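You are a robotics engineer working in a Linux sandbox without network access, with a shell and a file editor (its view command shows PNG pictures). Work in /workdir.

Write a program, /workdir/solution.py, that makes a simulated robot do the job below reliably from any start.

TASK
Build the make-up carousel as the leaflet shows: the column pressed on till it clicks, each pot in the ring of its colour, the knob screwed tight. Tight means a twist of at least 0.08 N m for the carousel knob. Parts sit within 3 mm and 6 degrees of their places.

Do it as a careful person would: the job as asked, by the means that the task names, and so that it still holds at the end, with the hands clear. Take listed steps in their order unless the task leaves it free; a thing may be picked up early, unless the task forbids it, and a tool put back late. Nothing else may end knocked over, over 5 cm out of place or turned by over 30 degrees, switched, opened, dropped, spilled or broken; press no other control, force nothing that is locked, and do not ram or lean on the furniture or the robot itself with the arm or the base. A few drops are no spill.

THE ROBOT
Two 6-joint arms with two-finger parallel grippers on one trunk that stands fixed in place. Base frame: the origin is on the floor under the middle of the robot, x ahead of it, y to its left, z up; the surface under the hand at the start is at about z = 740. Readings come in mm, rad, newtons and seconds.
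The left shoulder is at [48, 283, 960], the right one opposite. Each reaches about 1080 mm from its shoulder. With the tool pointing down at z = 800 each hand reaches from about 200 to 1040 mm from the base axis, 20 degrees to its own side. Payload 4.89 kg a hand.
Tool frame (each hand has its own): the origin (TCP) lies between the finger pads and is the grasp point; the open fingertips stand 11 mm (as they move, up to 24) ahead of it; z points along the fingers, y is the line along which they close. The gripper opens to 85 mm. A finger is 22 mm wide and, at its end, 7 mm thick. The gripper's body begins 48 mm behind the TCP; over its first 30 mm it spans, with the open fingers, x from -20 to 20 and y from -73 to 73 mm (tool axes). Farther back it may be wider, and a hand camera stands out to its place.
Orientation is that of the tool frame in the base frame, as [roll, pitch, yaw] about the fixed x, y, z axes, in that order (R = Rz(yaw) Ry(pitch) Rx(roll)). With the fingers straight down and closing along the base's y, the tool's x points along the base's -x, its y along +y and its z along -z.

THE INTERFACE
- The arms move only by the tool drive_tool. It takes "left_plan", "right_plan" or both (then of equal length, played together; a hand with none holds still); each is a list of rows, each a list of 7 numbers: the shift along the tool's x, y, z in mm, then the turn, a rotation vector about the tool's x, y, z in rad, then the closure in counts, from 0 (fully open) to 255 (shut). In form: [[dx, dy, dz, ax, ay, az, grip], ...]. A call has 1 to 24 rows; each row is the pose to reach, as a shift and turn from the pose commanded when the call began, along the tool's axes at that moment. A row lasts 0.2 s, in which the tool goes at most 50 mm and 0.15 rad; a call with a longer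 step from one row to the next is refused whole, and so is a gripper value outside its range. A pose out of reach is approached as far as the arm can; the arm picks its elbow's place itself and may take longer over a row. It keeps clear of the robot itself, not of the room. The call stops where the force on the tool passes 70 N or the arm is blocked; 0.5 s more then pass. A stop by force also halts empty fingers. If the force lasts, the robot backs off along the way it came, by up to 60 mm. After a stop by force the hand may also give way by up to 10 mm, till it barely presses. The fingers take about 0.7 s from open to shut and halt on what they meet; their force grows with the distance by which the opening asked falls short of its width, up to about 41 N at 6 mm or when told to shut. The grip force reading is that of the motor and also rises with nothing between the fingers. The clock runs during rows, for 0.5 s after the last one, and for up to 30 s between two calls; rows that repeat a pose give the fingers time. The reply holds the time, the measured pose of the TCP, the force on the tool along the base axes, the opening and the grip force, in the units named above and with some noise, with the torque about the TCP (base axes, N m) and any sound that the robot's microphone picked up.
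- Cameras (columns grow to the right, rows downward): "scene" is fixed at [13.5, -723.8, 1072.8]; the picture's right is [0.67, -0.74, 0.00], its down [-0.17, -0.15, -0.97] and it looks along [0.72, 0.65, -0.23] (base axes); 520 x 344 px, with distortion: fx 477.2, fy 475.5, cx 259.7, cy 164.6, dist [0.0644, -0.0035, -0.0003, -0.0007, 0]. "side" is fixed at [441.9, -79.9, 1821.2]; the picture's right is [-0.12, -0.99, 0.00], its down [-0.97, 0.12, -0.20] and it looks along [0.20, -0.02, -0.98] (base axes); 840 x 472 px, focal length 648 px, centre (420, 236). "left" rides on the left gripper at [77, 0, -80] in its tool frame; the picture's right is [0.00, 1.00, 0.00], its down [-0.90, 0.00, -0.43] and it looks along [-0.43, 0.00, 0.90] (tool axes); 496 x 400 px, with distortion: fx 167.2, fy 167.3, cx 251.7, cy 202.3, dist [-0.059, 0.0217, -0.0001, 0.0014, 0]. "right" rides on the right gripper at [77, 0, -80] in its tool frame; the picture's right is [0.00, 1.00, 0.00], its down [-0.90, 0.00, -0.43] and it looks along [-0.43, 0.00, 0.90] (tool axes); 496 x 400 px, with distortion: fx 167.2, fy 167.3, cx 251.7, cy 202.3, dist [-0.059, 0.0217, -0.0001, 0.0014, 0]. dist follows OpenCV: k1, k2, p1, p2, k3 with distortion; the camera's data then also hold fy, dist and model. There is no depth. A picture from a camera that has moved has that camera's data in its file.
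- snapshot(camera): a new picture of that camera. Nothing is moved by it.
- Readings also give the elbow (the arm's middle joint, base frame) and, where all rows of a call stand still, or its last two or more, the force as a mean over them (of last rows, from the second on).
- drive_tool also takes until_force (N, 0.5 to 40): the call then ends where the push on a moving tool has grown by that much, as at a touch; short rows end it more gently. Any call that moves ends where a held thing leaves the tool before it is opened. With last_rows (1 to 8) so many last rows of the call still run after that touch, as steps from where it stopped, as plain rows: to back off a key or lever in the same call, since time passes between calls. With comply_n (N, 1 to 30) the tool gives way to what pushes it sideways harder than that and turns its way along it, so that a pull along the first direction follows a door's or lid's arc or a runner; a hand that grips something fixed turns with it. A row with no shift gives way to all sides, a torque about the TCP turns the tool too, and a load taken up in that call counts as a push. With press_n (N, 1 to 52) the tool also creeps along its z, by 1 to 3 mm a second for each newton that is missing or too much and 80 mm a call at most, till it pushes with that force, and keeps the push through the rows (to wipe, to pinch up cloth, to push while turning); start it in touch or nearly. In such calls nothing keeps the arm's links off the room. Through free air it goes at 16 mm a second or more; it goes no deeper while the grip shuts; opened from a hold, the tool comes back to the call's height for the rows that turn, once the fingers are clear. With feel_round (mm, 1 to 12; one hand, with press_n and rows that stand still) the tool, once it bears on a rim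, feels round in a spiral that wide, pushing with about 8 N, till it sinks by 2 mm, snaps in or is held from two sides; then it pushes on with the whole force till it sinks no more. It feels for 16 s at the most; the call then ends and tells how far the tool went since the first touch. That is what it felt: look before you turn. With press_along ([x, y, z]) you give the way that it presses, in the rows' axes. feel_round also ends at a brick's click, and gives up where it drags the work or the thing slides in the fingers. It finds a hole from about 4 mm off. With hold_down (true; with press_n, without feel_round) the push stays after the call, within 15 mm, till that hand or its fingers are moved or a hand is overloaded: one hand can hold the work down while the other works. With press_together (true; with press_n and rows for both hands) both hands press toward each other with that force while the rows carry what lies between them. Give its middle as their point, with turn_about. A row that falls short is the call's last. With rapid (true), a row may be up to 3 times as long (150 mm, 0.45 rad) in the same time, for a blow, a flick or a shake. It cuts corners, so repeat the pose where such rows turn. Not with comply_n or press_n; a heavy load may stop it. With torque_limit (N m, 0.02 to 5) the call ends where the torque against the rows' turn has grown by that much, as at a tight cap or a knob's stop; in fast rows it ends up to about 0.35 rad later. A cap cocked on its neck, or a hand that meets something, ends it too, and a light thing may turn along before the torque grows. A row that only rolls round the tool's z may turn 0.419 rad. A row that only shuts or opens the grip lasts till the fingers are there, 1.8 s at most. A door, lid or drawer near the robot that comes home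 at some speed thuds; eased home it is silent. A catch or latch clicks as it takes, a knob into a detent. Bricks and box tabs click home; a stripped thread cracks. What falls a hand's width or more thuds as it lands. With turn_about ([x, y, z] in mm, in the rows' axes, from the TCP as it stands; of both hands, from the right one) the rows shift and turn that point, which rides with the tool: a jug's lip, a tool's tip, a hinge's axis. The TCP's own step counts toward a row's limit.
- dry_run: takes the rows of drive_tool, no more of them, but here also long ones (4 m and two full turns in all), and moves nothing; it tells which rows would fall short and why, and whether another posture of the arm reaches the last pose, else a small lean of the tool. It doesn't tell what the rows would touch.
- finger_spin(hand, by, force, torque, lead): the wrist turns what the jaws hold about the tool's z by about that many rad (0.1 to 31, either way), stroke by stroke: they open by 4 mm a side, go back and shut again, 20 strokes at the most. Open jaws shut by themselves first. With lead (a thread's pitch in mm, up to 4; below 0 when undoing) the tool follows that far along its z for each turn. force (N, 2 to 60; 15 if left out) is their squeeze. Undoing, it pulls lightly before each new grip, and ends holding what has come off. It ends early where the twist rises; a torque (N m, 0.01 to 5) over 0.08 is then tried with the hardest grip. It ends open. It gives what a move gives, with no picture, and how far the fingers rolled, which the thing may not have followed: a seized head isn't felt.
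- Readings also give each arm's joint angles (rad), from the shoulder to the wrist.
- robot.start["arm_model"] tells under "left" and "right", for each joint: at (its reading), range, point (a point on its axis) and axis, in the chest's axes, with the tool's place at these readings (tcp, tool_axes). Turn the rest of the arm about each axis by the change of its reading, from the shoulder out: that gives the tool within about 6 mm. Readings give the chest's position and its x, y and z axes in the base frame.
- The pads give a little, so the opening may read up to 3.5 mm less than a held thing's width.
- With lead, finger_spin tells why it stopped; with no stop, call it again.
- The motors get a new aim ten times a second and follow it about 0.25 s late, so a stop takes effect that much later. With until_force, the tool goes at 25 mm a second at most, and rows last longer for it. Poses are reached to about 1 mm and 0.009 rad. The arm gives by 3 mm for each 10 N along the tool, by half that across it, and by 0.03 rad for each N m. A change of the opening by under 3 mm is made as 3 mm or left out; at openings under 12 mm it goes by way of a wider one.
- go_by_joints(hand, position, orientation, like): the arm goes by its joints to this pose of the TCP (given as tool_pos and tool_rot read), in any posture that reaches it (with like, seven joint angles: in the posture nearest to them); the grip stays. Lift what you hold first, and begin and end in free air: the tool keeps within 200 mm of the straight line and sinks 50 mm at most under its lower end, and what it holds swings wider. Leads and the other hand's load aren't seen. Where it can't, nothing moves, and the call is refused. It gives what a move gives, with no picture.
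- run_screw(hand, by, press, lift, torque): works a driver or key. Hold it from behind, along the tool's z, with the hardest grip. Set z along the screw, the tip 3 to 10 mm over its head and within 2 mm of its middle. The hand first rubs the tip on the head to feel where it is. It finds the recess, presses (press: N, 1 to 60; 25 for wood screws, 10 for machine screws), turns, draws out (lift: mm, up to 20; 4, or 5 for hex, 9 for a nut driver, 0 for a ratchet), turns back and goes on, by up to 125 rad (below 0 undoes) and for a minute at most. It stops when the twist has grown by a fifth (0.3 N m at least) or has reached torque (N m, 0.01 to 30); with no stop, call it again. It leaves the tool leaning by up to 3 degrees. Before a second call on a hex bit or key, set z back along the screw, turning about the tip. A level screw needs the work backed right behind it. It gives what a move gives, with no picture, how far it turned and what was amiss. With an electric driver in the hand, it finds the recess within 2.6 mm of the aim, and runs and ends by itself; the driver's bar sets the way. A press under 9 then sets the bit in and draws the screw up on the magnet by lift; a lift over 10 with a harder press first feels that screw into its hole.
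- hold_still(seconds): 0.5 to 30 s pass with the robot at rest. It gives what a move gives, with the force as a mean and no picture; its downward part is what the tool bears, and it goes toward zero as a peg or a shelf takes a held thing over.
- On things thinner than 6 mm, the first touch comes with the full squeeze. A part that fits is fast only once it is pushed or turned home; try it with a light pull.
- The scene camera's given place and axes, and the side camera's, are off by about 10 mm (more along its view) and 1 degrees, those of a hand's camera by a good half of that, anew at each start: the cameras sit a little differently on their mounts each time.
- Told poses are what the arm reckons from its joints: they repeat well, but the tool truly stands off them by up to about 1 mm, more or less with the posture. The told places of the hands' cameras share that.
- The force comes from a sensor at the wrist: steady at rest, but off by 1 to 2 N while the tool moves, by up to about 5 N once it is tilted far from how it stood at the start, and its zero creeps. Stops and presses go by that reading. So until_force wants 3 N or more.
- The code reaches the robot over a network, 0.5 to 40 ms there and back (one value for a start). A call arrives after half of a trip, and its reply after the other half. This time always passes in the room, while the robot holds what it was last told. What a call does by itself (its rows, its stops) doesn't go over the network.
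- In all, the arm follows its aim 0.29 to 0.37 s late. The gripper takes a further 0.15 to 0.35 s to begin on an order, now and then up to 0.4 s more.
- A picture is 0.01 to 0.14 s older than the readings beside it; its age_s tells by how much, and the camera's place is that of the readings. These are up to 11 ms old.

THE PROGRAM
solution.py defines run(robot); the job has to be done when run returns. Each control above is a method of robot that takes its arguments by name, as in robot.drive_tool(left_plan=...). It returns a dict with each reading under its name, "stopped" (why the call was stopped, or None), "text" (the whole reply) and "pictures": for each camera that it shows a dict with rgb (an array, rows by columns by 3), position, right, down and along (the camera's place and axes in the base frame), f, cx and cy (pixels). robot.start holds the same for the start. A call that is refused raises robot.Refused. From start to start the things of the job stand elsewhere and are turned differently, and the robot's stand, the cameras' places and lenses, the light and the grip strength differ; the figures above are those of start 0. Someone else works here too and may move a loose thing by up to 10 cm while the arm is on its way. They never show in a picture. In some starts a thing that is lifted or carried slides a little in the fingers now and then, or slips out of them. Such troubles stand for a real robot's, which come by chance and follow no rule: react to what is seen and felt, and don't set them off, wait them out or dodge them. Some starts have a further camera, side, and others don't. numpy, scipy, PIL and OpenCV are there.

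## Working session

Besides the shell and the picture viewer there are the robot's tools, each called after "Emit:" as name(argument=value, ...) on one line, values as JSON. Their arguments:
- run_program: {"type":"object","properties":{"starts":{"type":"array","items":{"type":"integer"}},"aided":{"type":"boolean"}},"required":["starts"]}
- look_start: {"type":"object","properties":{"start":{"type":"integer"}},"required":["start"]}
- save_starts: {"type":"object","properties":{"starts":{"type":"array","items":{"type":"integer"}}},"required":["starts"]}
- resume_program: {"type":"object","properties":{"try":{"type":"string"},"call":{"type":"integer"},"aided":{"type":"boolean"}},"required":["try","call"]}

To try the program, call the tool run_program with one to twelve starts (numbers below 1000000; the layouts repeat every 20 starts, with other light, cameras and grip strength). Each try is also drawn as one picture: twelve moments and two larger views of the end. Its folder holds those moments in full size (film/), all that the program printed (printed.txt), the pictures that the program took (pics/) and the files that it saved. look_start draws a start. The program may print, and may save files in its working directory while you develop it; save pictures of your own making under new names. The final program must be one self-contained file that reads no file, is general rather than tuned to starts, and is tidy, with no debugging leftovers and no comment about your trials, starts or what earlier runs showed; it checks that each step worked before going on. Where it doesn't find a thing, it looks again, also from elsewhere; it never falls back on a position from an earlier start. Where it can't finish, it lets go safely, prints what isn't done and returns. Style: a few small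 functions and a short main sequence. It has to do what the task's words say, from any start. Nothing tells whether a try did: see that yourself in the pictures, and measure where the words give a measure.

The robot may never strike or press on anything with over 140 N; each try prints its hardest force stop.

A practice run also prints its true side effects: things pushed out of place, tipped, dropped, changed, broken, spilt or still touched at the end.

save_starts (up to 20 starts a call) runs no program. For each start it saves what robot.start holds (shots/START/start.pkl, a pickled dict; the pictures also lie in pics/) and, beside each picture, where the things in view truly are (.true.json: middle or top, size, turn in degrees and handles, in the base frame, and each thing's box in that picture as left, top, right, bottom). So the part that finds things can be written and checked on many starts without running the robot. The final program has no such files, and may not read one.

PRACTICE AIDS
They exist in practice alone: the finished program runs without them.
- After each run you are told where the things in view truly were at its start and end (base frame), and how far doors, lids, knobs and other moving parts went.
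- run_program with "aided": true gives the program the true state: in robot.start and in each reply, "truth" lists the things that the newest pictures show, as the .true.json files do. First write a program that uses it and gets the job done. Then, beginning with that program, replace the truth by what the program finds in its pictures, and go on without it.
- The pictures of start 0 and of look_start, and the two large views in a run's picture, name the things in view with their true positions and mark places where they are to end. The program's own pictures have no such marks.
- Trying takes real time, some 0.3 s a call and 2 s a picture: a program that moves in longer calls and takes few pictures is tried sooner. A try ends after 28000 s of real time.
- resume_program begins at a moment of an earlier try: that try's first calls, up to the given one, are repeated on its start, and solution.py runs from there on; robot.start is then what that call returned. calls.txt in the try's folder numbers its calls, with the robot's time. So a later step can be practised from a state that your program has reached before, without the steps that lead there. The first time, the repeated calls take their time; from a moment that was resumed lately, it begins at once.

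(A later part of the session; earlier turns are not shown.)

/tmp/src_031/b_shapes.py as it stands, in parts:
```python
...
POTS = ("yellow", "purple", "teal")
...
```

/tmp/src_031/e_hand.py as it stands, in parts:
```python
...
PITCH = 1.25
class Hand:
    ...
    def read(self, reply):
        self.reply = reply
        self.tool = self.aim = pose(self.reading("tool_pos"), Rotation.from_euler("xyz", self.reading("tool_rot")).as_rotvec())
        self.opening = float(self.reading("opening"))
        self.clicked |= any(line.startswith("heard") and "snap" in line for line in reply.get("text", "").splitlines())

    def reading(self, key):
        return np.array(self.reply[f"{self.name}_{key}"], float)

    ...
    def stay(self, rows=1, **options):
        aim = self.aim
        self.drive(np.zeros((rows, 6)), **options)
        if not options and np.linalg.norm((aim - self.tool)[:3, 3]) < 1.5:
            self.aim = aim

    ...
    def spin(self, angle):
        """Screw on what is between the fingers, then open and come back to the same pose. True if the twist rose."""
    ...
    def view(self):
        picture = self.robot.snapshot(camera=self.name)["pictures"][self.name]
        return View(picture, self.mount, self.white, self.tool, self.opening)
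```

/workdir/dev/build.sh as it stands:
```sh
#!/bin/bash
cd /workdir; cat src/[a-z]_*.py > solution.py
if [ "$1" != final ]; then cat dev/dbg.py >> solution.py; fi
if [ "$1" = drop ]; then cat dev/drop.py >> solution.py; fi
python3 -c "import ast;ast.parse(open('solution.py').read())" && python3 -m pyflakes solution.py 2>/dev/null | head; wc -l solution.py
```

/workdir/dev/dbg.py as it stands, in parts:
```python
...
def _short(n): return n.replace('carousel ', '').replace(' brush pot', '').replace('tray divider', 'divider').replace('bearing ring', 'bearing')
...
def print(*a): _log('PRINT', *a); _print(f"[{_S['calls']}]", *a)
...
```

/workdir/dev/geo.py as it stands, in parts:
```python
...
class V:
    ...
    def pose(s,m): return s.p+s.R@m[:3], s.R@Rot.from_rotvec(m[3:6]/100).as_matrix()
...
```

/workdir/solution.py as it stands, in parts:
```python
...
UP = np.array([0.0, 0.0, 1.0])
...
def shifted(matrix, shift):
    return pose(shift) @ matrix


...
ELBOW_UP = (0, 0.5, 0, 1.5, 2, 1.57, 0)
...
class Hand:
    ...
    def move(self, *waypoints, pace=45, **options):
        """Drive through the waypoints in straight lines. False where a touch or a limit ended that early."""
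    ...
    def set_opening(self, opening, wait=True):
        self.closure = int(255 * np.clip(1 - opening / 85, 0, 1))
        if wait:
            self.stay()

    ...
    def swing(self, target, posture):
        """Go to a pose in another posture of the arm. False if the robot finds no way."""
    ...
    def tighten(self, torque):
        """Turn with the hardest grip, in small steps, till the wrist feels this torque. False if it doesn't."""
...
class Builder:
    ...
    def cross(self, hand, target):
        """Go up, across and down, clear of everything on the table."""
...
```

Emit:
run_program(starts=[321,326,320,322,323,324,325,327,328,329])

```text
start 321: the program ran to its end; ended at 996 s after 481 calls; force stops 0; side effects: none; picture: runs/034_start321/film.png
truly, at the start (base frame, mm): carousel foot middle [606.0, -62.0, 774.0], turned 81.0 degrees; bearing ring middle [560.0, 90.0, 755.0], turned -90.0 degrees; large carousel tray middle [726.0, 218.0, 771.0], turned 60.0 degrees; tray divider middle [790.0, 12.0, 771.0], turned 0.0 degrees; tray divider middle [790.0, -36.0, 771.0], turned 0.0 degrees; tray divider middle [790.0, -84.0, 771.0], turned 0.0 degrees; tray divider middle [790.0, -132.0, 771.0], turned 0.0 degrees; small carousel tray middle [670.0, -301.0, 773.0], turned -7.0 degrees; teal brush pot middle [537.0, -245.0, 765.0], turned -70.0 degrees; purple brush pot middle [661.0, -462.0, 757.0], turned 7.0 degrees; yellow brush pot middle [475.0, -434.0, 760.0], turned 86.0 degrees; carousel column middle [560.0, 165.0, 817.0], turned -90.0 degrees; carousel knob middle [388.0, 225.0, 755.0], turned -31.0 degrees; carousel parts board middle [675.0, -60.0, 750.0], turned -90.0 degrees
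truly, at the end (base frame, mm): carousel foot middle [606.0, -62.0, 774.0], turned 81.0 degrees; bearing ring middle [607.0, -62.0, 771.0], turned -124.0 degrees; large carousel tray middle [606.0, -62.0, 801.0], turned 48.0 degrees; tray divider middle [567.0, -27.0, 805.0], turned -42.0 degrees; tray divider middle [641.0, -22.0, 805.0], turned 48.0 degrees; tray divider middle [571.0, -100.0, 805.0], turned 48.0 degrees; tray divider middle [645.0, -97.0, 805.0], turned -42.0 degrees; small carousel tray middle [606.0, -62.0, 912.0], turned -16.0 degrees; teal brush pot middle [594.0, -104.0, 908.0], turned -11.0 degrees; purple brush pot middle [649.0, -51.0, 915.0], turned -13.0 degrees; yellow brush pot middle [576.0, -31.0, 911.0], turned 41.0 degrees; carousel column middle [606.0, -62.0, 881.0], turned -105.0 degrees; carousel knob middle [606.0, -62.0, 954.0], turned -50.0 degrees
Trouble: the bearing is no longer where it was.
solution.py:1454: UserWarning: Gimbal lock detected. Setting third angle to zero since it is not possible to uniquely determine all angles.
  way = self.approach_column(helper)
The carousel is built.

start 326: the program ran to its end; ended at 1011 s after 470 calls; force stops 0; side effects: none; picture: runs/034_start326/film.png
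truly, at the start (base frame, mm): carousel foot middle [593.0, -89.0, 774.0], turned 180.0 degrees; bearing ring middle [501.0, 140.0, 755.0], turned -87.0 degrees; large carousel tray middle [652.0, 232.0, 771.0], turned -87.0 degrees; tray divider middle [735.0, 73.0, 771.0], turned 3.0 degrees; tray divider middle [737.0, 25.0, 771.0], turned 3.0 degrees; tray divider middle [739.0, -23.0, 771.0], turned 3.0 degrees; tray divider middle [742.0, -71.0, 771.0], turned 3.0 degrees; small carousel tray middle [660.0, -307.0, 773.0], turned -165.0 degrees; teal brush pot middle [461.0, -225.0, 762.0], turned -158.0 degrees; purple brush pot middle [428.0, -146.0, 757.0], turned -89.0 degrees; yellow brush pot middle [481.0, -332.0, 768.0], turned -76.0 degrees; carousel column middle [497.0, 214.0, 817.0], turned -87.0 degrees; carousel knob middle [519.0, 349.0, 763.0], turned -137.0 degrees; carousel parts board middle [623.0, -5.0, 750.0], turned -87.0 degrees; carousel leaflet middle [920.0, -10.0, 873.0], turned -90.0 degrees
truly, at the end (base frame, mm): carousel foot middle [593.0, -89.0, 774.0], turned 180.0 degrees; bearing ring middle [593.0, -88.0, 771.0], turned -165.0 degrees; large carousel tray middle [593.0, -88.0, 801.0], turned -90.0 degrees; tray divider middle [540.0, -89.0, 805.0], turned 0.0 degrees; tray divider middle [593.0, -141.0, 805.0], turned -90.0 degrees; tray divider middle [593.0, -35.0, 805.0], turned -90.0 degrees; tray divider middle [645.0, -88.0, 805.0], turned 0.0 degrees; small carousel tray middle [593.0, -88.0, 912.0], turned 107.0 degrees; teal brush pot middle [635.0, -75.0, 908.0], turned -144.0 degrees; purple brush pot middle [560.0, -59.0, 915.0], turned 168.0 degrees; yellow brush pot middle [583.0, -131.0, 911.0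], turned -15.0 degrees; carousel column middle [593.0, -88.0, 881.0], turned -101.0 degrees; carousel knob middle [593.0, -88.0, 954.0], turned -153.0 degrees
solution.py:1454: UserWarning: Gimbal lock detected. Setting third angle to zero since it is not possible to uniquely determine all angles.
  way = self.approach_column(helper)
The carousel is built.

start 320: the program ran to its end; ended at 976 s after 442 calls; force stops 0; side effects: none; picture: runs/034_start320/film.png
truly, at the start (base frame, mm): carousel foot middle [645.0, -39.0, 774.0], turned 17.0 degrees; bearing ring middle [517.0, -46.0, 755.0], turned -87.0 degrees; large carousel tray middle [756.0, 238.0, 771.0], turned -94.0 degrees; tray divider middle [790.0, 12.0, 771.0], turned 0.0 degrees; tray divider middle [790.0, -36.0, 771.0], turned 0.0 degrees; tray divider middle [790.0, -84.0, 771.0], turned 0.0 degrees; tray divider middle [790.0, -132.0, 771.0], turned 0.0 degrees; small carousel tray middle [736.0, -364.0, 773.0], turned -156.0 degrees; teal brush pot middle [504.0, -254.0, 762.0], turned 121.0 degrees; purple brush pot middle [630.0, -174.0, 772.0], turned -93.0 degrees; yellow brush pot middle [538.0, -439.0, 764.0], turned 99.0 degrees; carousel column middle [560.0, 165.0, 817.0], turned -90.0 degrees; carousel knob middle [448.0, 213.0, 755.0], turned 122.0 degrees; carousel parts board middle [675.0, -60.0, 750.0], turned -90.0 degrees
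truly, at the end (base frame, mm): carousel foot middle [645.0, -38.0, 774.0], turned 17.0 degrees; bearing ring middle [645.0, -38.0, 771.0], turned -87.0 degrees; large carousel tray middle [644.0, -38.0, 801.0], turned -104.0 degrees; tray divider middle [696.0, -50.0, 805.0], turned -14.0 degrees; tray divider middle [657.0, 13.0, 805.0], turned -104.0 degrees; tray divider middle [632.0, -88.0, 805.0], turned -104.0 degrees; tray divider middle [593.0, -25.0, 805.0], turned -14.0 degrees; small carousel tray middle [644.0, -37.0, 912.0], turned 108.0 degrees; teal brush pot middle [686.0, -24.0, 908.0], turned 125.0 degrees; purple brush pot middle [611.0, -8.0, 915.0], turned 165.0 degrees; yellow brush pot middle [636.0, -80.0, 911.0], turned 6.0 degrees; carousel column middle [644.0, -38.0, 881.0], turned -101.0 degrees; carousel knob middle [644.0, -38.0, 954.0], turned -79.0 degrees
solution.py:1454: UserWarning: Gimbal lock detected. Setting third angle to zero since it is not possible to uniquely determine all angles.
  way = self.approach_column(helper)
The carousel is built.

start 322: the program ran to its end; ended at 958 s after 458 calls; force stops 0; side effects: none; picture: runs/034_start322/film.png
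truly, at the start (base frame, mm): carousel foot middle [630.0, -194.0, 774.0], turned -93.0 degrees; bearing ring middle [747.0, -171.0, 755.0], turned -80.0 degrees; large carousel tray middle [811.0, 170.0, 771.0], turned -168.0 degrees; tray divider middle [890.0, -88.0, 771.0], turned 0.0 degrees; tray divider middle [890.0, -136.0, 771.0], turned 0.0 degrees; tray divider middle [890.0, -184.0, 771.0], turned 0.0 degrees; tray divider middle [890.0, -232.0, 771.0], turned 0.0 degrees; small carousel tray middle [831.0, -443.0, 773.0], turned -127.0 degrees; teal brush pot middle [670.0, -310.0, 765.0], turned -90.0 degrees; purple brush pot middle [629.0, -376.0, 772.0], turned 10.0 degrees; yellow brush pot middle [673.0, -535.0, 765.0], turned 105.0 degrees; carousel column middle [660.0, 65.0, 817.0], turned -90.0 degrees; carousel knob middle [538.0, 169.0, 755.0], turned -138.0 degrees; carousel parts board middle [775.0, -160.0, 750.0], turned -90.0 degrees
truly, at the end (base frame, mm): carousel foot middle [680.0, -73.0, 774.0], turned -94.0 degrees; bearing ring middle [680.0, -73.0, 771.0], turned -36.0 degrees; large carousel tray middle [679.0, -73.0, 801.0], turned -178.0 degrees; tray divider middle [733.0, -71.0, 805.0], turned 2.0 degrees; tray divider middle [678.0, -20.0, 805.0], turned -88.0 degrees; tray divider middle [681.0, -126.0, 805.0], turned -88.0 degrees; tray divider middle [628.0, -75.0, 805.0], turned 2.0 degrees; small carousel tray middle [680.0, -73.0, 912.0], turned -144.0 degrees; teal brush pot middle [654.0, -38.0, 908.0], turned -129.0 degrees; purple brush pot middle [661.0, -112.0, 915.0], turned 29.0 degrees; yellow brush pot middle [724.0, -68.0, 911.0], turned 89.0 degrees; carousel column middle [679.0, -73.0, 881.0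], turned -101.0 degrees; carousel knob middle [679.0, -73.0, 954.0], turned -149.0 degrees
solution.py:1454: UserWarning: Gimbal lock detected. Setting third angle to zero since it is not possible to uniquely determine all angles.
  way = self.approach_column(helper)
The carousel is built.

start 323: the program ran to its end; ended at 958 s after 450 calls; force stops 0; side effects: none; picture: runs/034_start323/film.png
truly, at the start (base frame, mm): carousel foot middle [592.0, -174.0, 774.0], turned 25.0 degrees; bearing ring middle [546.0, 6.0, 755.0], turned 10.0 degrees; large carousel tray middle [730.0, 120.0, 771.0], turned -177.0 degrees; tray divider middle [790.0, -88.0, 771.0], turned 0.0 degrees; tray divider middle [790.0, -136.0, 771.0], turned 0.0 degrees; tray divider middle [790.0, -184.0, 771.0], turned 0.0 degrees; tray divider middle [790.0, -232.0, 771.0], turned 0.0 degrees; small carousel tray middle [735.0, -385.0, 773.0], turned -90.0 degrees; teal brush pot middle [687.0, -531.0, 763.0], turned -54.0 degrees; purple brush pot middle [567.0, -301.0, 772.0], turned -105.0 degrees; yellow brush pot middle [499.0, -475.0, 764.0], turned -143.0 degrees; carousel column middle [560.0, 65.0, 817.0], turned -90.0 degrees; carousel knob middle [532.0, 180.0, 763.0], turned 37.0 degrees; carousel parts board middle [675.0, -160.0, 750.0], turned -90.0 degrees; carousel leaflet middle [970.0, -160.0, 873.0], turned -90.0 degrees
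truly, at the end (base frame, mm): carousel foot middle [609.0, -143.0, 774.0], turned 25.0 degrees; bearing ring middle [608.0, -143.0, 771.0], turned -47.0 degrees; large carousel tray middle [609.0, -143.0, 801.0], turned 180.0 degrees; tray divider middle [609.0, -195.0, 805.0], turned -90.0 degrees; tray divider middle [609.0, -91.0, 805.0], turned -90.0 degrees; tray divider middle [662.0, -144.0, 805.0], turned 0.0 degrees; tray divider middle [557.0, -143.0, 805.0], turned 0.0 degrees; small carousel tray middle [609.0, -143.0, 912.0], turned 180.0 degrees; teal brush pot middle [609.0, -99.0, 908.0], turned -135.0 degrees; purple brush pot middle [572.0, -165.0, 915.0], turned -137.0 degrees; yellow brush pot middle [647.0, -165.0, 911.0], turned -173.0 degrees; carousel column middle [609.0, -143.0, 881.0], turned -89.0 degrees; carousel knob middle [609.0, -143.0, 954.0], turned 35.0 degrees
solution.py:1454: UserWarning: Gimbal lock detected. Setting third angle to zero since it is not possible to uniquely determine all angles.
  way = self.approach_column(helper)
The carousel is built.

start 324: the program ran to its end; ended at 1021 s after 476 calls; force stops 0; side effects: none; picture: runs/034_start324/film.png
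truly, at the start (base frame, mm): carousel foot middle [603.0, -85.0, 774.0], turned 177.0 degrees; bearing ring middle [585.0, 84.0, 755.0], turned -133.0 degrees; large carousel tray middle [791.0, 185.0, 771.0], turned -92.0 degrees; tray divider middle [841.0, 1.0, 771.0], turned -1.0 degrees; tray divider middle [840.0, -47.0, 771.0], turned -1.0 degrees; tray divider middle [839.0, -95.0, 771.0], turned -1.0 degrees; tray divider middle [838.0, -143.0, 771.0], turned -1.0 degrees; small carousel tray middle [779.0, -294.0, 773.0], turned -91.0 degrees; teal brush pot middle [662.0, -238.0, 765.0], turned 79.0 degrees; purple brush pot middle [571.0, -260.0, 772.0], turned 111.0 degrees; yellow brush pot middle [638.0, -417.0, 768.0], turned -55.0 degrees; carousel column middle [615.0, 160.0, 817.0], turned -91.0 degrees; carousel knob middle [556.0, 281.0, 755.0], turned -59.0 degrees; carousel parts board middle [725.0, -68.0, 750.0], turned -91.0 degrees
truly, at the end (base frame, mm): carousel foot middle [631.0, -87.0, 774.0], turned 177.0 degrees; bearing ring middle [631.0, -86.0, 771.0], turned -178.0 degrees; large carousel tray middle [632.0, -87.0, 801.0], turned -97.0 degrees; tray divider middle [579.0, -80.0, 805.0], turned -7.0 degrees; tray divider middle [625.0, -138.0, 805.0], turned -97.0 degrees; tray divider middle [639.0, -34.0, 805.0], turned -97.0 degrees; tray divider middle [684.0, -93.0, 805.0], turned -7.0 degrees; small carousel tray middle [632.0, -87.0, 912.0], turned -97.0 degrees; teal brush pot middle [589.0, -81.0, 908.0], turned 0.0 degrees; purple brush pot middle [649.0, -127.0, 915.0], turned 74.0 degrees; yellow brush pot middle [657.0, -52.0, 911.0], turned -11.0 degrees; carousel column middle [632.0, -87.0, 881.0],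 turned -100.0 degrees; carousel knob middle [632.0, -87.0, 954.0], turned -58.0 degrees
Trouble: the foot slipped out of the fingers.
Trouble: the divider slipped out of the fingers.
solution.py:1454: UserWarning: Gimbal lock detected. Setting third angle to zero since it is not possible to uniquely determine all angles.
  way = self.approach_column(helper)
The carousel is built.

start 325: the program ran to its end; ended at 1030 s after 478 calls; force stops 0; side effects: none; picture: runs/034_start325/film.png
truly, at the start (base frame, mm): carousel foot middle [541.0, -79.0, 774.0], turned -22.0 degrees; bearing ring middle [552.0, 89.0, 755.0], turned -89.0 degrees; large carousel tray middle [705.0, 177.0, 771.0], turned -89.0 degrees; tray divider middle [783.0, 16.0, 771.0], turned 1.0 degrees; tray divider middle [784.0, -32.0, 771.0], turned 1.0 degrees; tray divider middle [785.0, -80.0, 771.0], turned 1.0 degrees; tray divider middle [786.0, -128.0, 771.0], turned 1.0 degrees; small carousel tray middle [691.0, -405.0, 773.0], turned -122.0 degrees; teal brush pot middle [523.0, -223.0, 765.0], turned 29.0 degrees; purple brush pot middle [615.0, -252.0, 772.0], turned 38.0 degrees; yellow brush pot middle [505.0, -417.0, 765.0], turned 29.0 degrees; carousel column middle [550.0, 164.0, 817.0], turned -89.0 degrees; carousel knob middle [448.0, 254.0, 755.0], turned 52.0 degrees; carousel parts board middle [670.0, -58.0, 750.0], turned -89.0 degrees; carousel leaflet middle [970.0, -60.0, 873.0], turned -90.0 degrees
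truly, at the end (base frame, mm): carousel foot middle [577.0, -82.0, 774.0], turned -21.0 degrees; bearing ring middle [577.0, -83.0, 771.0], turned -135.0 degrees; large carousel tray middle [576.0, -83.0, 801.0], turned -102.0 degrees; tray divider middle [587.0, -32.0, 805.0], turned -102.0 degrees; tray divider middle [524.0, -72.0, 805.0], turned -12.0 degrees; tray divider middle [565.0, -135.0, 805.0], turned -102.0 degrees; tray divider middle [628.0, -94.0, 805.0], turned -12.0 degrees; small carousel tray middle [576.0, -83.0, 912.0], turned -131.0 degrees; teal brush pot middle [543.0, -55.0, 908.0], turned -59.0 degrees; purple brush pot middle [568.0, -127.0, 915.0], turned -122.0 degrees; yellow brush pot middle [618.0, -70.0, 911.0], turned 46.0 degrees; carousel column middle [576.0, -83.0, 881.0], turned -100.0 degrees; carousel knob middle [576.0, -83.0, 954.0], turned -154.0 degrees
Trouble: the bearing is no longer where it was.
solution.py:1454: UserWarning: Gimbal lock detected. Setting third angle to zero since it is not possible to uniquely determine all angles.
  way = self.approach_column(helper)
The carousel is built.

start 327: the program ran to its end; ended at 964 s after 452 calls; force stops 0; side effects: none; picture: runs/034_start327/film.png
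truly, at the start (base frame, mm): carousel foot middle [472.0, -108.0, 774.0], turned -11.0 degrees; bearing ring middle [513.0, 16.0, 755.0], turned -89.0 degrees; large carousel tray middle [684.0, 114.0, 771.0], turned 158.0 degrees; tray divider middle [744.0, -58.0, 771.0], turned 1.0 degrees; tray divider middle [745.0, -106.0, 771.0], turned 1.0 degrees; tray divider middle [746.0, -154.0, 771.0], turned 1.0 degrees; tray divider middle [746.0, -202.0, 771.0], turned 1.0 degrees; small carousel tray middle [699.0, -376.0, 773.0], turned 82.0 degrees; teal brush pot middle [485.0, -280.0, 765.0], turned 28.0 degrees; purple brush pot middle [591.0, -194.0, 772.0], turned 104.0 degrees; yellow brush pot middle [534.0, -476.0, 768.0], turned -140.0 degrees; carousel column middle [512.0, 91.0, 817.0], turned -89.0 degrees; carousel knob middle [381.0, 156.0, 755.0], turned 51.0 degrees; carousel parts board middle [630.0, -132.0, 750.0], turned -89.0 degrees
truly, at the end (base frame, mm): carousel foot middle [589.0, -61.0, 774.0], turned -11.0 degrees; bearing ring middle [589.0, -62.0, 771.0], turned -44.0 degrees; large carousel tray middle [588.0, -62.0, 801.0], turned 139.0 degrees; tray divider middle [548.0, -27.0, 805.0], turned -41.0 degrees; tray divider middle [623.0, -22.0, 805.0], turned 49.0 degrees; tray divider middle [554.0, -101.0, 805.0], turned 49.0 degrees; tray divider middle [628.0, -96.0, 805.0], turned -41.0 degrees; small carousel tray middle [589.0, -62.0, 912.0], turned 67.0 degrees; teal brush pot middle [628.0, -79.0, 908.0], turned 19.0 degrees; purple brush pot middle [584.0, -18.0, 915.0], turned -69.0 degrees; yellow brush pot middle [554.0, -87.0, 911.0], turned -105.0 degrees; carousel column middle [588.0, -62.0, 881.0],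 turned -100.0 degrees; carousel knob middle [588.0, -62.0, 954.0], turned 39.0 degrees
solution.py:1454: UserWarning: Gimbal lock detected. Setting third angle to zero since it is not possible to uniquely determine all angles.
  way = self.approach_column(helper)
The carousel is built.

start 328: the program ran to its end; ended at 1039 s after 480 calls; force stops 0; side effects: none; picture: runs/034_start328/film.png
truly, at the start (base frame, mm): carousel foot middle [573.0, 58.0, 774.0], turned 87.0 degrees; bearing ring middle [515.0, 173.0, 755.0], turned 8.0 degrees; large carousel tray middle [643.0, 385.0, 771.0], turned -83.0 degrees; tray divider middle [740.0, 112.0, 771.0], turned 0.0 degrees; tray divider middle [740.0, 64.0, 771.0], turned 0.0 degrees; tray divider middle [740.0, 16.0, 771.0], turned 0.0 degrees; tray divider middle [740.0, -32.0, 771.0], turned 0.0 degrees; small carousel tray middle [671.0, -197.0, 773.0], turned -166.0 degrees; teal brush pot middle [508.0, -75.0, 765.0], turned 168.0 degrees; purple brush pot middle [485.0, -189.0, 772.0], turned -161.0 degrees; yellow brush pot middle [405.0, -228.0, 760.0], turned 141.0 degrees; carousel column middle [510.0, 265.0, 817.0], turned -90.0 degrees; carousel knob middle [485.0, 453.0, 755.0], turned -38.0 degrees; carousel parts board middle [625.0, 40.0, 750.0], turned -90.0 degrees
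truly, at the end (base frame, mm): carousel foot middle [574.0, 57.0, 774.0], turned 87.0 degrees; bearing ring middle [573.0, 57.0, 771.0], turned -81.0 degrees; large carousel tray middle [574.0, 57.0, 801.0], turned -93.0 degrees; tray divider middle [571.0, 4.0, 805.0], turned -94.0 degrees; tray divider middle [521.0, 60.0, 805.0], turned -4.0 degrees; tray divider middle [627.0, 54.0, 805.0], turned -3.0 degrees; tray divider middle [577.0, 109.0, 805.0], turned -93.0 degrees; small carousel tray middle [574.0, 57.0, 912.0], turned -169.0 degrees; teal brush pot middle [565.0, 99.0, 908.0], turned 45.0 degrees; purple brush pot middle [541.0, 28.0, 915.0], turned -130.0 degrees; yellow brush pot middle [615.0, 43.0, 911.0], turned 132.0 degrees; carousel column middle [574.0, 57.0, 881.0], turned -94.0 degrees; carousel knob middle [574.0, 57.0, 954.0], turned -142.0 degrees
Trouble: the left hand was stopped on its way.
solution.py:1454: UserWarning: Gimbal lock detected. Setting third angle to zero since it is not possible to uniquely determine all angles.
  way = self.approach_column(helper)
The carousel is built.

start 329: the program ran to its end; ended at 1206 s after 592 calls; force stops 0; side effects: none; picture: runs/034_start329/film.png
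truly, at the start (base frame, mm): carousel foot middle [635.0, -60.0, 774.0], turned -90.0 degrees; bearing ring middle [517.0, -94.0, 755.0], turned -72.0 degrees; large carousel tray middle [727.0, 264.0, 771.0], turned -96.0 degrees; tray divider middle [790.0, 12.0, 771.0], turned 0.0 degrees; tray divider middle [790.0, -36.0, 771.0], turned 0.0 degrees; tray divider middle [790.0, -84.0, 771.0], turned 0.0 degrees; tray divider middle [790.0, -132.0, 771.0], turned 0.0 degrees; small carousel tray middle [704.0, -360.0, 773.0], turned 108.0 degrees; teal brush pot middle [504.0, -223.0, 763.0], turned 42.0 degrees; purple brush pot middle [631.0, -166.0, 772.0], turned 55.0 degrees; yellow brush pot middle [471.0, -348.0, 760.0], turned 73.0 degrees; carousel column middle [560.0, 165.0, 817.0], turned -90.0 degrees; carousel knob middle [522.0, 265.0, 763.0], turned -18.0 degrees; carousel parts board middle [675.0, -60.0, 750.0], turned -90.0 degrees
truly, at the end (base frame, mm): carousel foot middle [634.0, -26.0, 774.0], turned -95.0 degrees; bearing ring middle [634.0, -26.0, 771.0], turned -72.0 degrees; large carousel tray middle [633.0, -26.0, 801.0], turned -102.0 degrees; tray divider middle [581.0, -15.0, 805.0], turned -12.0 degrees; tray divider middle [644.0, 26.0, 805.0], turned 78.0 degrees; tray divider middle [623.0, -76.0, 805.0], turned 78.0 degrees; tray divider middle [685.0, -36.0, 805.0], turned -12.0 degrees; small carousel tray middle [633.0, -26.0, 912.0], turned 88.0 degrees; teal brush pot middle [677.0, -27.0, 908.0], turned 43.0 degrees; purple brush pot middle [612.0, 13.0, 915.0], turned -64.0 degrees; yellow brush pot middle [610.0, -62.0, 911.0], turned 132.0 degrees; carousel column middle [633.0, -26.0, 881.0], turned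 -103.0 degrees; carousel knob middle [633.0, -26.0, 954.0], turned -24.0 degrees
Trouble: the teal is no longer where it was.
solution.py:1454: UserWarning: Gimbal lock detected. Setting third angle to zero since it is not possible to uniquely determine all angles.
  way = self.approach_column(helper)
The carousel is built.
```

```bash
cd /workdir; cat > dev/ends.py <<'E'
import sys,glob,numpy as np,cv2
from PIL import Image
tiles=[]
for d in sorted(glob.glob(f'/workdir/runs/{sys.argv[1]}*')):
    F=sorted(glob.glob(d+'/pics/*.png'),key=lambda f:int(f.split('/')[-1].split('_')[0]))[-3:]
    row=[]
    for f,(x,y) in zip(F,((0,0),(0,0),(0,0))):
        im=np.array(Image.open(f).convert('RGB'))[0:270,100:400]; im=(255*(im/255.)**0.7).astype(np.uint8); row.append(im)
    t=np.ascontiguousarray(np.hstack(row)); cv2.putText(t,d.split('start')[-1],(4,20),0,0.7,(255,0,0),2); tiles.append(t)
if len(tiles)%2: tiles.append(0*tiles[0])
Image.fromarray(np.vstack([np.hstack(tiles[i:i+2]) for i in range(0,len(tiles),2)])).save('/workdir/v.png')
E
python3 dev/ends.py 034; ls runs/034_start328; grep -v -E "s (drive_tool|snapshot)$" runs/034_start328/calls.txt | cut -c1-220 | head -30
```

```text
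calls.txt
film
film.png
pics
printed.txt
solution.py
404 757.0 s finger_spin
423 796.2 s go_by_joints
430 857.9 s finger_spin
432 904.5 s finger_spin
434 950.7 s finger_spin
436 969.0 s finger_spin
454 1002.8 s go_by_joints
```

View /workdir/v.png

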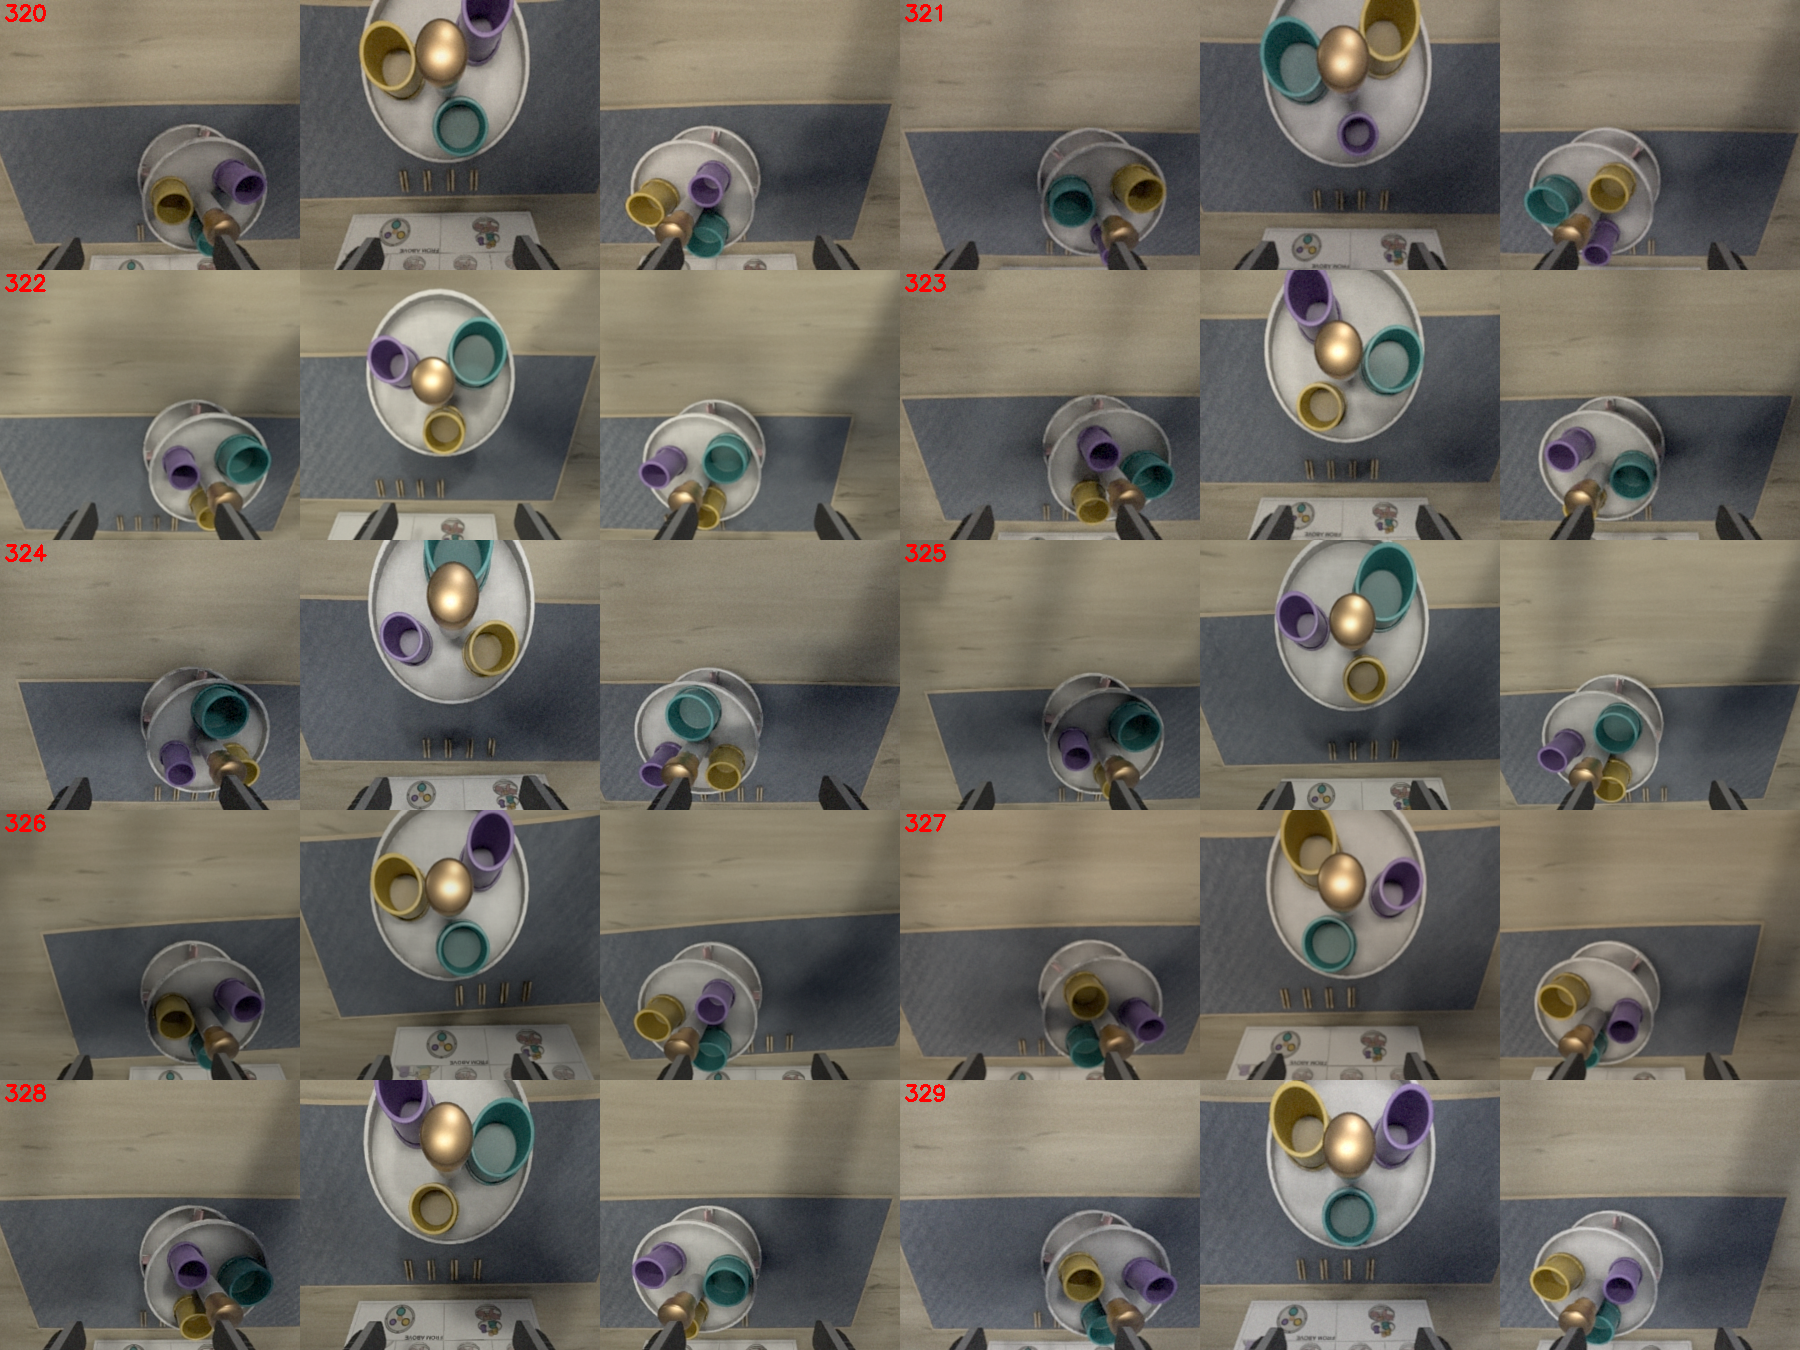

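```bash
cd /workdir; cp solution.py dev/solution_034_clean.py; cat > dev/x_jolt.py <<'E'
def go(b):
    hand,helper=b.hands
    def peek(tag):
        r=b.robot.snapshot(camera='scene'); tt={_short(t['name']):t for t in r.get('truth') or []}
        print(tag,' '.join('%s %s/%s'%(k[:6],np.round(tt[k]['centre']).astype(int).tolist(),tt[k]['tilt']) for k in ('teal','purple','small tray') if k in tt), 'helper',r.get('right_contact_force'),'hand',r.get('left_contact_force'))
    helper.closure=255; hand.set_opening(hand.opening,wait=False)
    grip=helper.aim; toward=grip[:3,2]
    way=[shifted(grip,140*UP-150*toward),shifted(grip,-115*toward),grip]
    peek('after spins')
    hand.tighten(0.18); peek('tightened')
    hand.set_opening(48); peek('knob let go')
    b.cross(hand,hand.home); peek('hand away')
    helper.set_opening(50); peek('column let go')
    helper.move(way[1],way[0]); peek('helper out')
    helper.swing(helper.home,ELBOW_UP); peek('swung')
E
python3 dev/mkresume.py 033_start314 410 dev/x_jolt.py before
```

```text
1597 solution.py
```

Emit:
resume_program(try="runs/033_start314", call=410, aided=true)

```text
start 314: the program ran to its end; ended at 946 s after 22 calls; force stops 0; side effects: none; picture: runs/035_start314/film.png
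truly, at the start (base frame, mm): carousel foot middle [569.0, -114.0, 774.0], turned -106.0 degrees; bearing ring middle [552.0, 37.0, 755.0], turned -88.0 degrees; large carousel tray middle [708.0, 164.0, 771.0], turned 5.0 degrees; tray divider middle [785.0, -32.0, 771.0], turned 2.0 degrees; tray divider middle [786.0, -80.0, 771.0], turned 2.0 degrees; tray divider middle [788.0, -128.0, 771.0], turned 2.0 degrees; tray divider middle [790.0, -176.0, 771.0], turned 2.0 degrees; small carousel tray middle [741.0, -331.0, 773.0], turned -88.0 degrees; teal brush pot middle [533.0, -281.0, 765.0], turned -94.0 degrees; purple brush pot middle [651.0, -449.0, 772.0], turned 158.0 degrees; yellow brush pot middle [509.0, -384.0, 765.0], turned 92.0 degrees; carousel column middle [549.0, 112.0, 817.0], turned -88.0 degrees; carousel knob middle [550.0, 242.0, 763.0], turned 49.0 degrees; carousel parts board middle [672.0, -108.0, 750.0], turned -88.0 degrees
truly, at the end (base frame, mm): carousel foot middle [578.0, -97.0, 774.0], turned -106.0 degrees; bearing ring middle [578.0, -97.0, 771.0], turned -164.0 degrees; large carousel tray middle [578.0, -97.0, 801.0], turned -15.0 degrees; tray divider middle [591.0, -46.0, 805.0], turned -105.0 degrees; tray divider middle [629.0, -110.0, 805.0], turned -15.0 degrees; tray divider middle [565.0, -147.0, 805.0], turned -105.0 degrees; tray divider middle [527.0, -83.0, 805.0], turned -15.0 degrees; small carousel tray middle [578.0, -97.0, 912.0], turned -102.0 degrees; teal brush pot middle [543.0, -86.0, 919.0], turned -107.0 degrees; purple brush pot middle [600.0, -139.0, 914.0], turned 73.0 degrees; yellow brush pot middle [603.0, -68.0, 916.0], turned 140.0 degrees; carousel column middle [578.0, -97.0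, 881.0], turned -103.0 degrees; carousel knob middle [578.0, -97.0, 954.0], turned 33.0 degrees
[411] after spins teal [543, -86, 919]/73 purple [600, -139, 914]/73 small  [578, -97, 912]/0 helper None hand None
[422] tightened teal [543, -86, 919]/73 purple [600, -139, 914]/73 small  [578, -97, 912]/0 helper None hand None
[424] knob let go teal [543, -86, 919]/73 purple [600, -139, 914]/73 small  [578, -97, 912]/0 helper None hand None
[426] hand away teal [543, -86, 919]/73 purple [600, -139, 914]/73 small  [578, -97, 912]/0 helper None hand None
[428] column let go teal [543, -86, 919]/73 purple [600, -139, 914]/73 small  [578, -97, 912]/0 helper None hand None
[430] helper out teal [543, -86, 919]/73 purple [600, -139, 914]/73 small  [578, -97, 912]/0 helper None hand None
[432] swung teal [543, -86, 919]/73 purple [600, -139, 914]/73 small  [578, -97, 912]/0 helper None hand None
```

```bash
cd /workdir; cat > dev/x_jolt.py <<'E'
def go(b):
    hand,helper=b.hands
    def peek(tag):
        r=b.robot.snapshot(camera='scene'); tt={_short(t['name']):t for t in r.get('truth') or []}
        print(tag,' '.join('%s %s/%s'%(k[:6],np.round(tt[k]['centre']).astype(int).tolist(),tt[k]['tilt']) for k in ('teal','purple','small tray','knob') if k in tt), 'helper',helper.tool[:3,3],helper.reading('contact_force'),'hand',hand.reading('contact_force'))
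        return tt['teal']['tilt']>20
    helper.closure=255; hand.set_opening(48,wait=False)
    peek('before spins')
    for i in range(5):
        r=hand.spin(10); helper.read(hand.reply)
        if peek('spin') or r: break
E
python3 dev/mkresume.py 033_start314 402 dev/x_jolt.py before
```

```text
1597 solution.py
```

Emit:
resume_program(try="runs/033_start314", call=402, aided=true)

```text
start 314: the program ran to its end; ended at 916 s after 13 calls; force stops 0; side effects: spin column is still touched; picture: runs/036_start314/film.png
truly, at the start (base frame, mm): carousel foot middle [569.0, -114.0, 774.0], turned -106.0 degrees; bearing ring middle [552.0, 37.0, 755.0], turned -88.0 degrees; large carousel tray middle [708.0, 164.0, 771.0], turned 5.0 degrees; tray divider middle [785.0, -32.0, 771.0], turned 2.0 degrees; tray divider middle [786.0, -80.0, 771.0], turned 2.0 degrees; tray divider middle [788.0, -128.0, 771.0], turned 2.0 degrees; tray divider middle [790.0, -176.0, 771.0], turned 2.0 degrees; small carousel tray middle [741.0, -331.0, 773.0], turned -88.0 degrees; teal brush pot middle [533.0, -281.0, 765.0], turned -94.0 degrees; purple brush pot middle [651.0, -449.0, 772.0], turned 158.0 degrees; yellow brush pot middle [509.0, -384.0, 765.0], turned 92.0 degrees; carousel column middle [549.0, 112.0, 817.0], turned -88.0 degrees; carousel knob middle [550.0, 242.0, 763.0], turned 49.0 degrees; carousel parts board middle [672.0, -108.0, 750.0], turned -88.0 degrees
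truly, at the end (base frame, mm): carousel foot middle [578.0, -96.0, 774.0], turned -106.0 degrees; bearing ring middle [578.0, -97.0, 771.0], turned -164.0 degrees; large carousel tray middle [578.0, -97.0, 801.0], turned -10.0 degrees; tray divider middle [587.0, -45.0, 805.0], turned -100.0 degrees; tray divider middle [630.0, -106.0, 805.0], turned -10.0 degrees; tray divider middle [569.0, -148.0, 805.0], turned -100.0 degrees; tray divider middle [527.0, -87.0, 805.0], turned -10.0 degrees; small carousel tray middle [578.0, -97.0, 912.0], turned -99.0 degrees; teal brush pot middle [535.0, -90.0, 908.0], turned -98.0 degrees; purple brush pot middle [590.0, -141.0, 915.0], turned 53.0 degrees; yellow brush pot middle [602.0, -67.0, 916.0], turned 145.0 degrees; carousel column middle [578.0, -97.0, 881.0], turned -98.0 degrees; carousel knob middle [578.0, -97.0, 954.0], turned 41.0 degrees; carousel parts board middle [672.0, -108.0, 750.0], turned -88.0 degrees; carousel leaflet middle [970.0, -110.0, 873.0], turned -90.0 degrees
[403] before spins teal [534, -99, 908]/0 purple [604, -132, 915]/0 small  [578, -96, 912]/0 knob [578, -96, 960]/0 helper [ 569.4 -100.2  858. ] [-5.7  1.7  2.9] hand [ 1.7 -0.1  0.6]
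[406] spin teal [536, -100, 908]/0 purple [600, -137, 915]/90 small  [579, -96, 912]/0 knob [578, -96, 958]/0 helper [ 569.3 -100.1  858. ] [-5.8  2.2  3. ] hand [2.4 0.  0.3]
[409] spin teal [536, -100, 908]/0 purple [600, -137, 915]/90 small  [579, -96, 912]/0 knob [578, -96, 956]/0 helper [ 569.4 -100.1  858. ] [-5.7  2.1  2.7] hand [ 1.6 -0.4  0.4]
[412] spin teal [536, -100, 908]/0 purple [600, -137, 915]/90 small  [579, -96, 912]/0 knob [578, -96, 954]/0 helper [ 569.4 -100.1  858. ] [-5.6  2.2  2.9] hand [ 1.6 -0.6  0.2]
[415] spin teal [535, -90, 908]/0 purple [590, -141, 915]/90 small  [578, -97, 912]/0 knob [578, -97, 954]/0 helper [569.5 -99.9 858. ] [-5.4  2.7  3.2] hand [ 2.  -0.4  0.3]
```

```bash
cd /workdir; cat > dev/x_jolt.py <<'E'
def go(b):
    hand,helper=b.hands
    def peek(tag):
        r=b.robot.snapshot(camera='scene'); tt={_short(t['name']):t for t in r.get('truth') or []}
        helper.read(hand.reply)
        print(tag,' '.join('%s %s/%s'%(k[:3],np.round(tt[k]['centre']).astype(int).tolist(),tt[k]['tilt']) for k in ('teal','purple','yellow','small tray') if k in tt), 'Fh',helper.reading('contact_force'),'F',hand.reading('contact_force'),'open',hand.opening,helper.opening)
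        return max(tt[k]['tilt'] for k in POTS if k in tt)>20
    helper.closure=255; hand.set_opening(48,wait=False)
    peek('before'); hand.view(); helper.view()
    hand.stay(20); peek('idle')
    for i in range(5):
        hand.read(b.robot.finger_spin(hand=hand.name, by=2, force=20, torque=0.15, lead=PITCH))
        if peek('stroke'): break
    hand.view(); helper.view()
E
python3 dev/mkresume.py 033_start314 402 dev/x_jolt.py before
```

```text
1597 solution.py
```

Emit:
resume_program(try="runs/033_start314", call=402, aided=true)

```text
start 314: the program ran to its end; ended at 860 s after 17 calls; force stops 0; side effects: spin column is still touched; picture: runs/037_start314/film.png
truly, at the start (base frame, mm): carousel foot middle [569.0, -114.0, 774.0], turned -106.0 degrees; bearing ring middle [552.0, 37.0, 755.0], turned -88.0 degrees; large carousel tray middle [708.0, 164.0, 771.0], turned 5.0 degrees; tray divider middle [785.0, -32.0, 771.0], turned 2.0 degrees; tray divider middle [786.0, -80.0, 771.0], turned 2.0 degrees; tray divider middle [788.0, -128.0, 771.0], turned 2.0 degrees; tray divider middle [790.0, -176.0, 771.0], turned 2.0 degrees; small carousel tray middle [741.0, -331.0, 773.0], turned -88.0 degrees; teal brush pot middle [533.0, -281.0, 765.0], turned -94.0 degrees; purple brush pot middle [651.0, -449.0, 772.0], turned 158.0 degrees; yellow brush pot middle [509.0, -384.0, 765.0], turned 92.0 degrees; carousel column middle [549.0, 112.0, 817.0], turned -88.0 degrees; carousel knob middle [550.0, 242.0, 763.0], turned 49.0 degrees; carousel parts board middle [672.0, -108.0, 750.0], turned -88.0 degrees
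truly, at the end (base frame, mm): carousel foot middle [578.0, -96.0, 774.0], turned -106.0 degrees; large carousel tray middle [578.0, -96.0, 801.0], turned 4.0 degrees; tray divider middle [575.0, -43.0, 805.0], turned -86.0 degrees; tray divider middle [631.0, -93.0, 805.0], turned 4.0 degrees; tray divider middle [526.0, -99.0, 805.0], turned 4.0 degrees; small carousel tray middle [578.0, -96.0, 912.0], turned -86.0 degrees; teal brush pot middle [534.0, -100.0, 908.0], turned -89.0 degrees; purple brush pot middle [604.0, -132.0, 915.0], turned 117.0 degrees; yellow brush pot middle [597.0, -56.0, 911.0], turned 160.0 degrees; carousel column middle [578.0, -96.0, 881.0], turned -85.0 degrees; carousel knob middle [578.0, -96.0, 958.0], turned -160.0 degrees; carousel parts board middle [672.0, -108.0, 750.0], turned -88.0 degrees; carousel leaflet middle [970.0, -110.0, 873.0], turned -90.0 degrees
[403] before tea [534, -99, 908]/0 pur [604, -132, 915]/0 yel [597, -56, 911]/0 sma [578, -96, 912]/0 Fh [-5.7  1.7  2.9] F [ 1.7 -0.1  0.6] open 47.9 27.7
[407] idle tea [534, -99, 908]/0 pur [604, -132, 915]/0 yel [597, -56, 911]/0 sma [578, -96, 912]/0 Fh [-5.7  2.   3. ] F [ 1.6 -0.2  0.4] open 47.9 27.7
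[409] stroke tea [534, -99, 908]/0 pur [604, -132, 915]/0 yel [597, -56, 911]/0 sma [578, -96, 912]/0 Fh [-5.9  2.   2.9] F [ 2.3 -0.2  0.1] open 45.6 27.7
[411] stroke tea [534, -99, 908]/0 pur [604, -132, 915]/0 yel [597, -56, 911]/0 sma [578, -96, 912]/0 Fh [-5.8  2.2  2.9] F [ 2.  -0.3  0.5] open 45.6 27.7
[413] stroke tea [534, -99, 908]/0 pur [604, -132, 915]/0 yel [597, -56, 911]/0 sma [578, -96, 912]/0 Fh [-5.9  2.4  3. ] F [1.4 0.  0.5] open 45.6 27.7
[415] stroke tea [534, -99, 908]/0 pur [604, -132, 915]/0 yel [597, -56, 911]/0 sma [578, -96, 912]/0 Fh [-5.9  2.1  3. ] F [ 1.8 -0.8  0.3] open 45.6 27.7
[417] stroke tea [534, -100, 908]/0 pur [604, -132, 915]/0 yel [597, -56, 911]/0 sma [578, -96, 912]/0 Fh [-5.8  2.2  3.1] F [ 2.1 -0.7  0.1] open 45.6 27.7
```

```bash
cd /workdir; cat > dev/x_jolt.py <<'E'
def go(b):
    hand,helper=b.hands
    def peek(tag):
        r=b.robot.snapshot(camera='scene'); tt={_short(t['name']):t for t in r.get('truth') or []}
        helper.read(hand.reply)
        print(tag,' '.join('%s %s/%s'%(k[:3],tt[k]['yaw'],tt[k]['tilt']) for k in ('teal','purple','yellow','small tray','column','knob') if k in tt),'F',hand.reading('contact_force'),hand.opening,helper.opening,helper.reading('grip_force'))
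        return max(tt[k]['tilt'] for k in POTS if k in tt)>20
    helper.closure=255; hand.set_opening(48,wait=False)
    peek('before')
    hand.stay(20); peek('idle')
    hand.set_opening(29); peek('shut'); hand.stay(20); peek('held')
    hand.go(hand.aim@pose(turn=1.0*UP)); peek('turned')
    hand.set_opening(40); peek('opened')
    hand.go(hand.aim@pose(turn=-1.0*UP)); peek('back')
    for force in (20,20,20,6,6,6):
        hand.read(b.robot.finger_spin(hand=hand.name, by=2, force=force, torque=0.15, lead=PITCH))
        if peek('stroke %d'%force): break
E
python3 dev/mkresume.py 033_start314 402 dev/x_jolt.py before
```

```text
1597 solution.py
```

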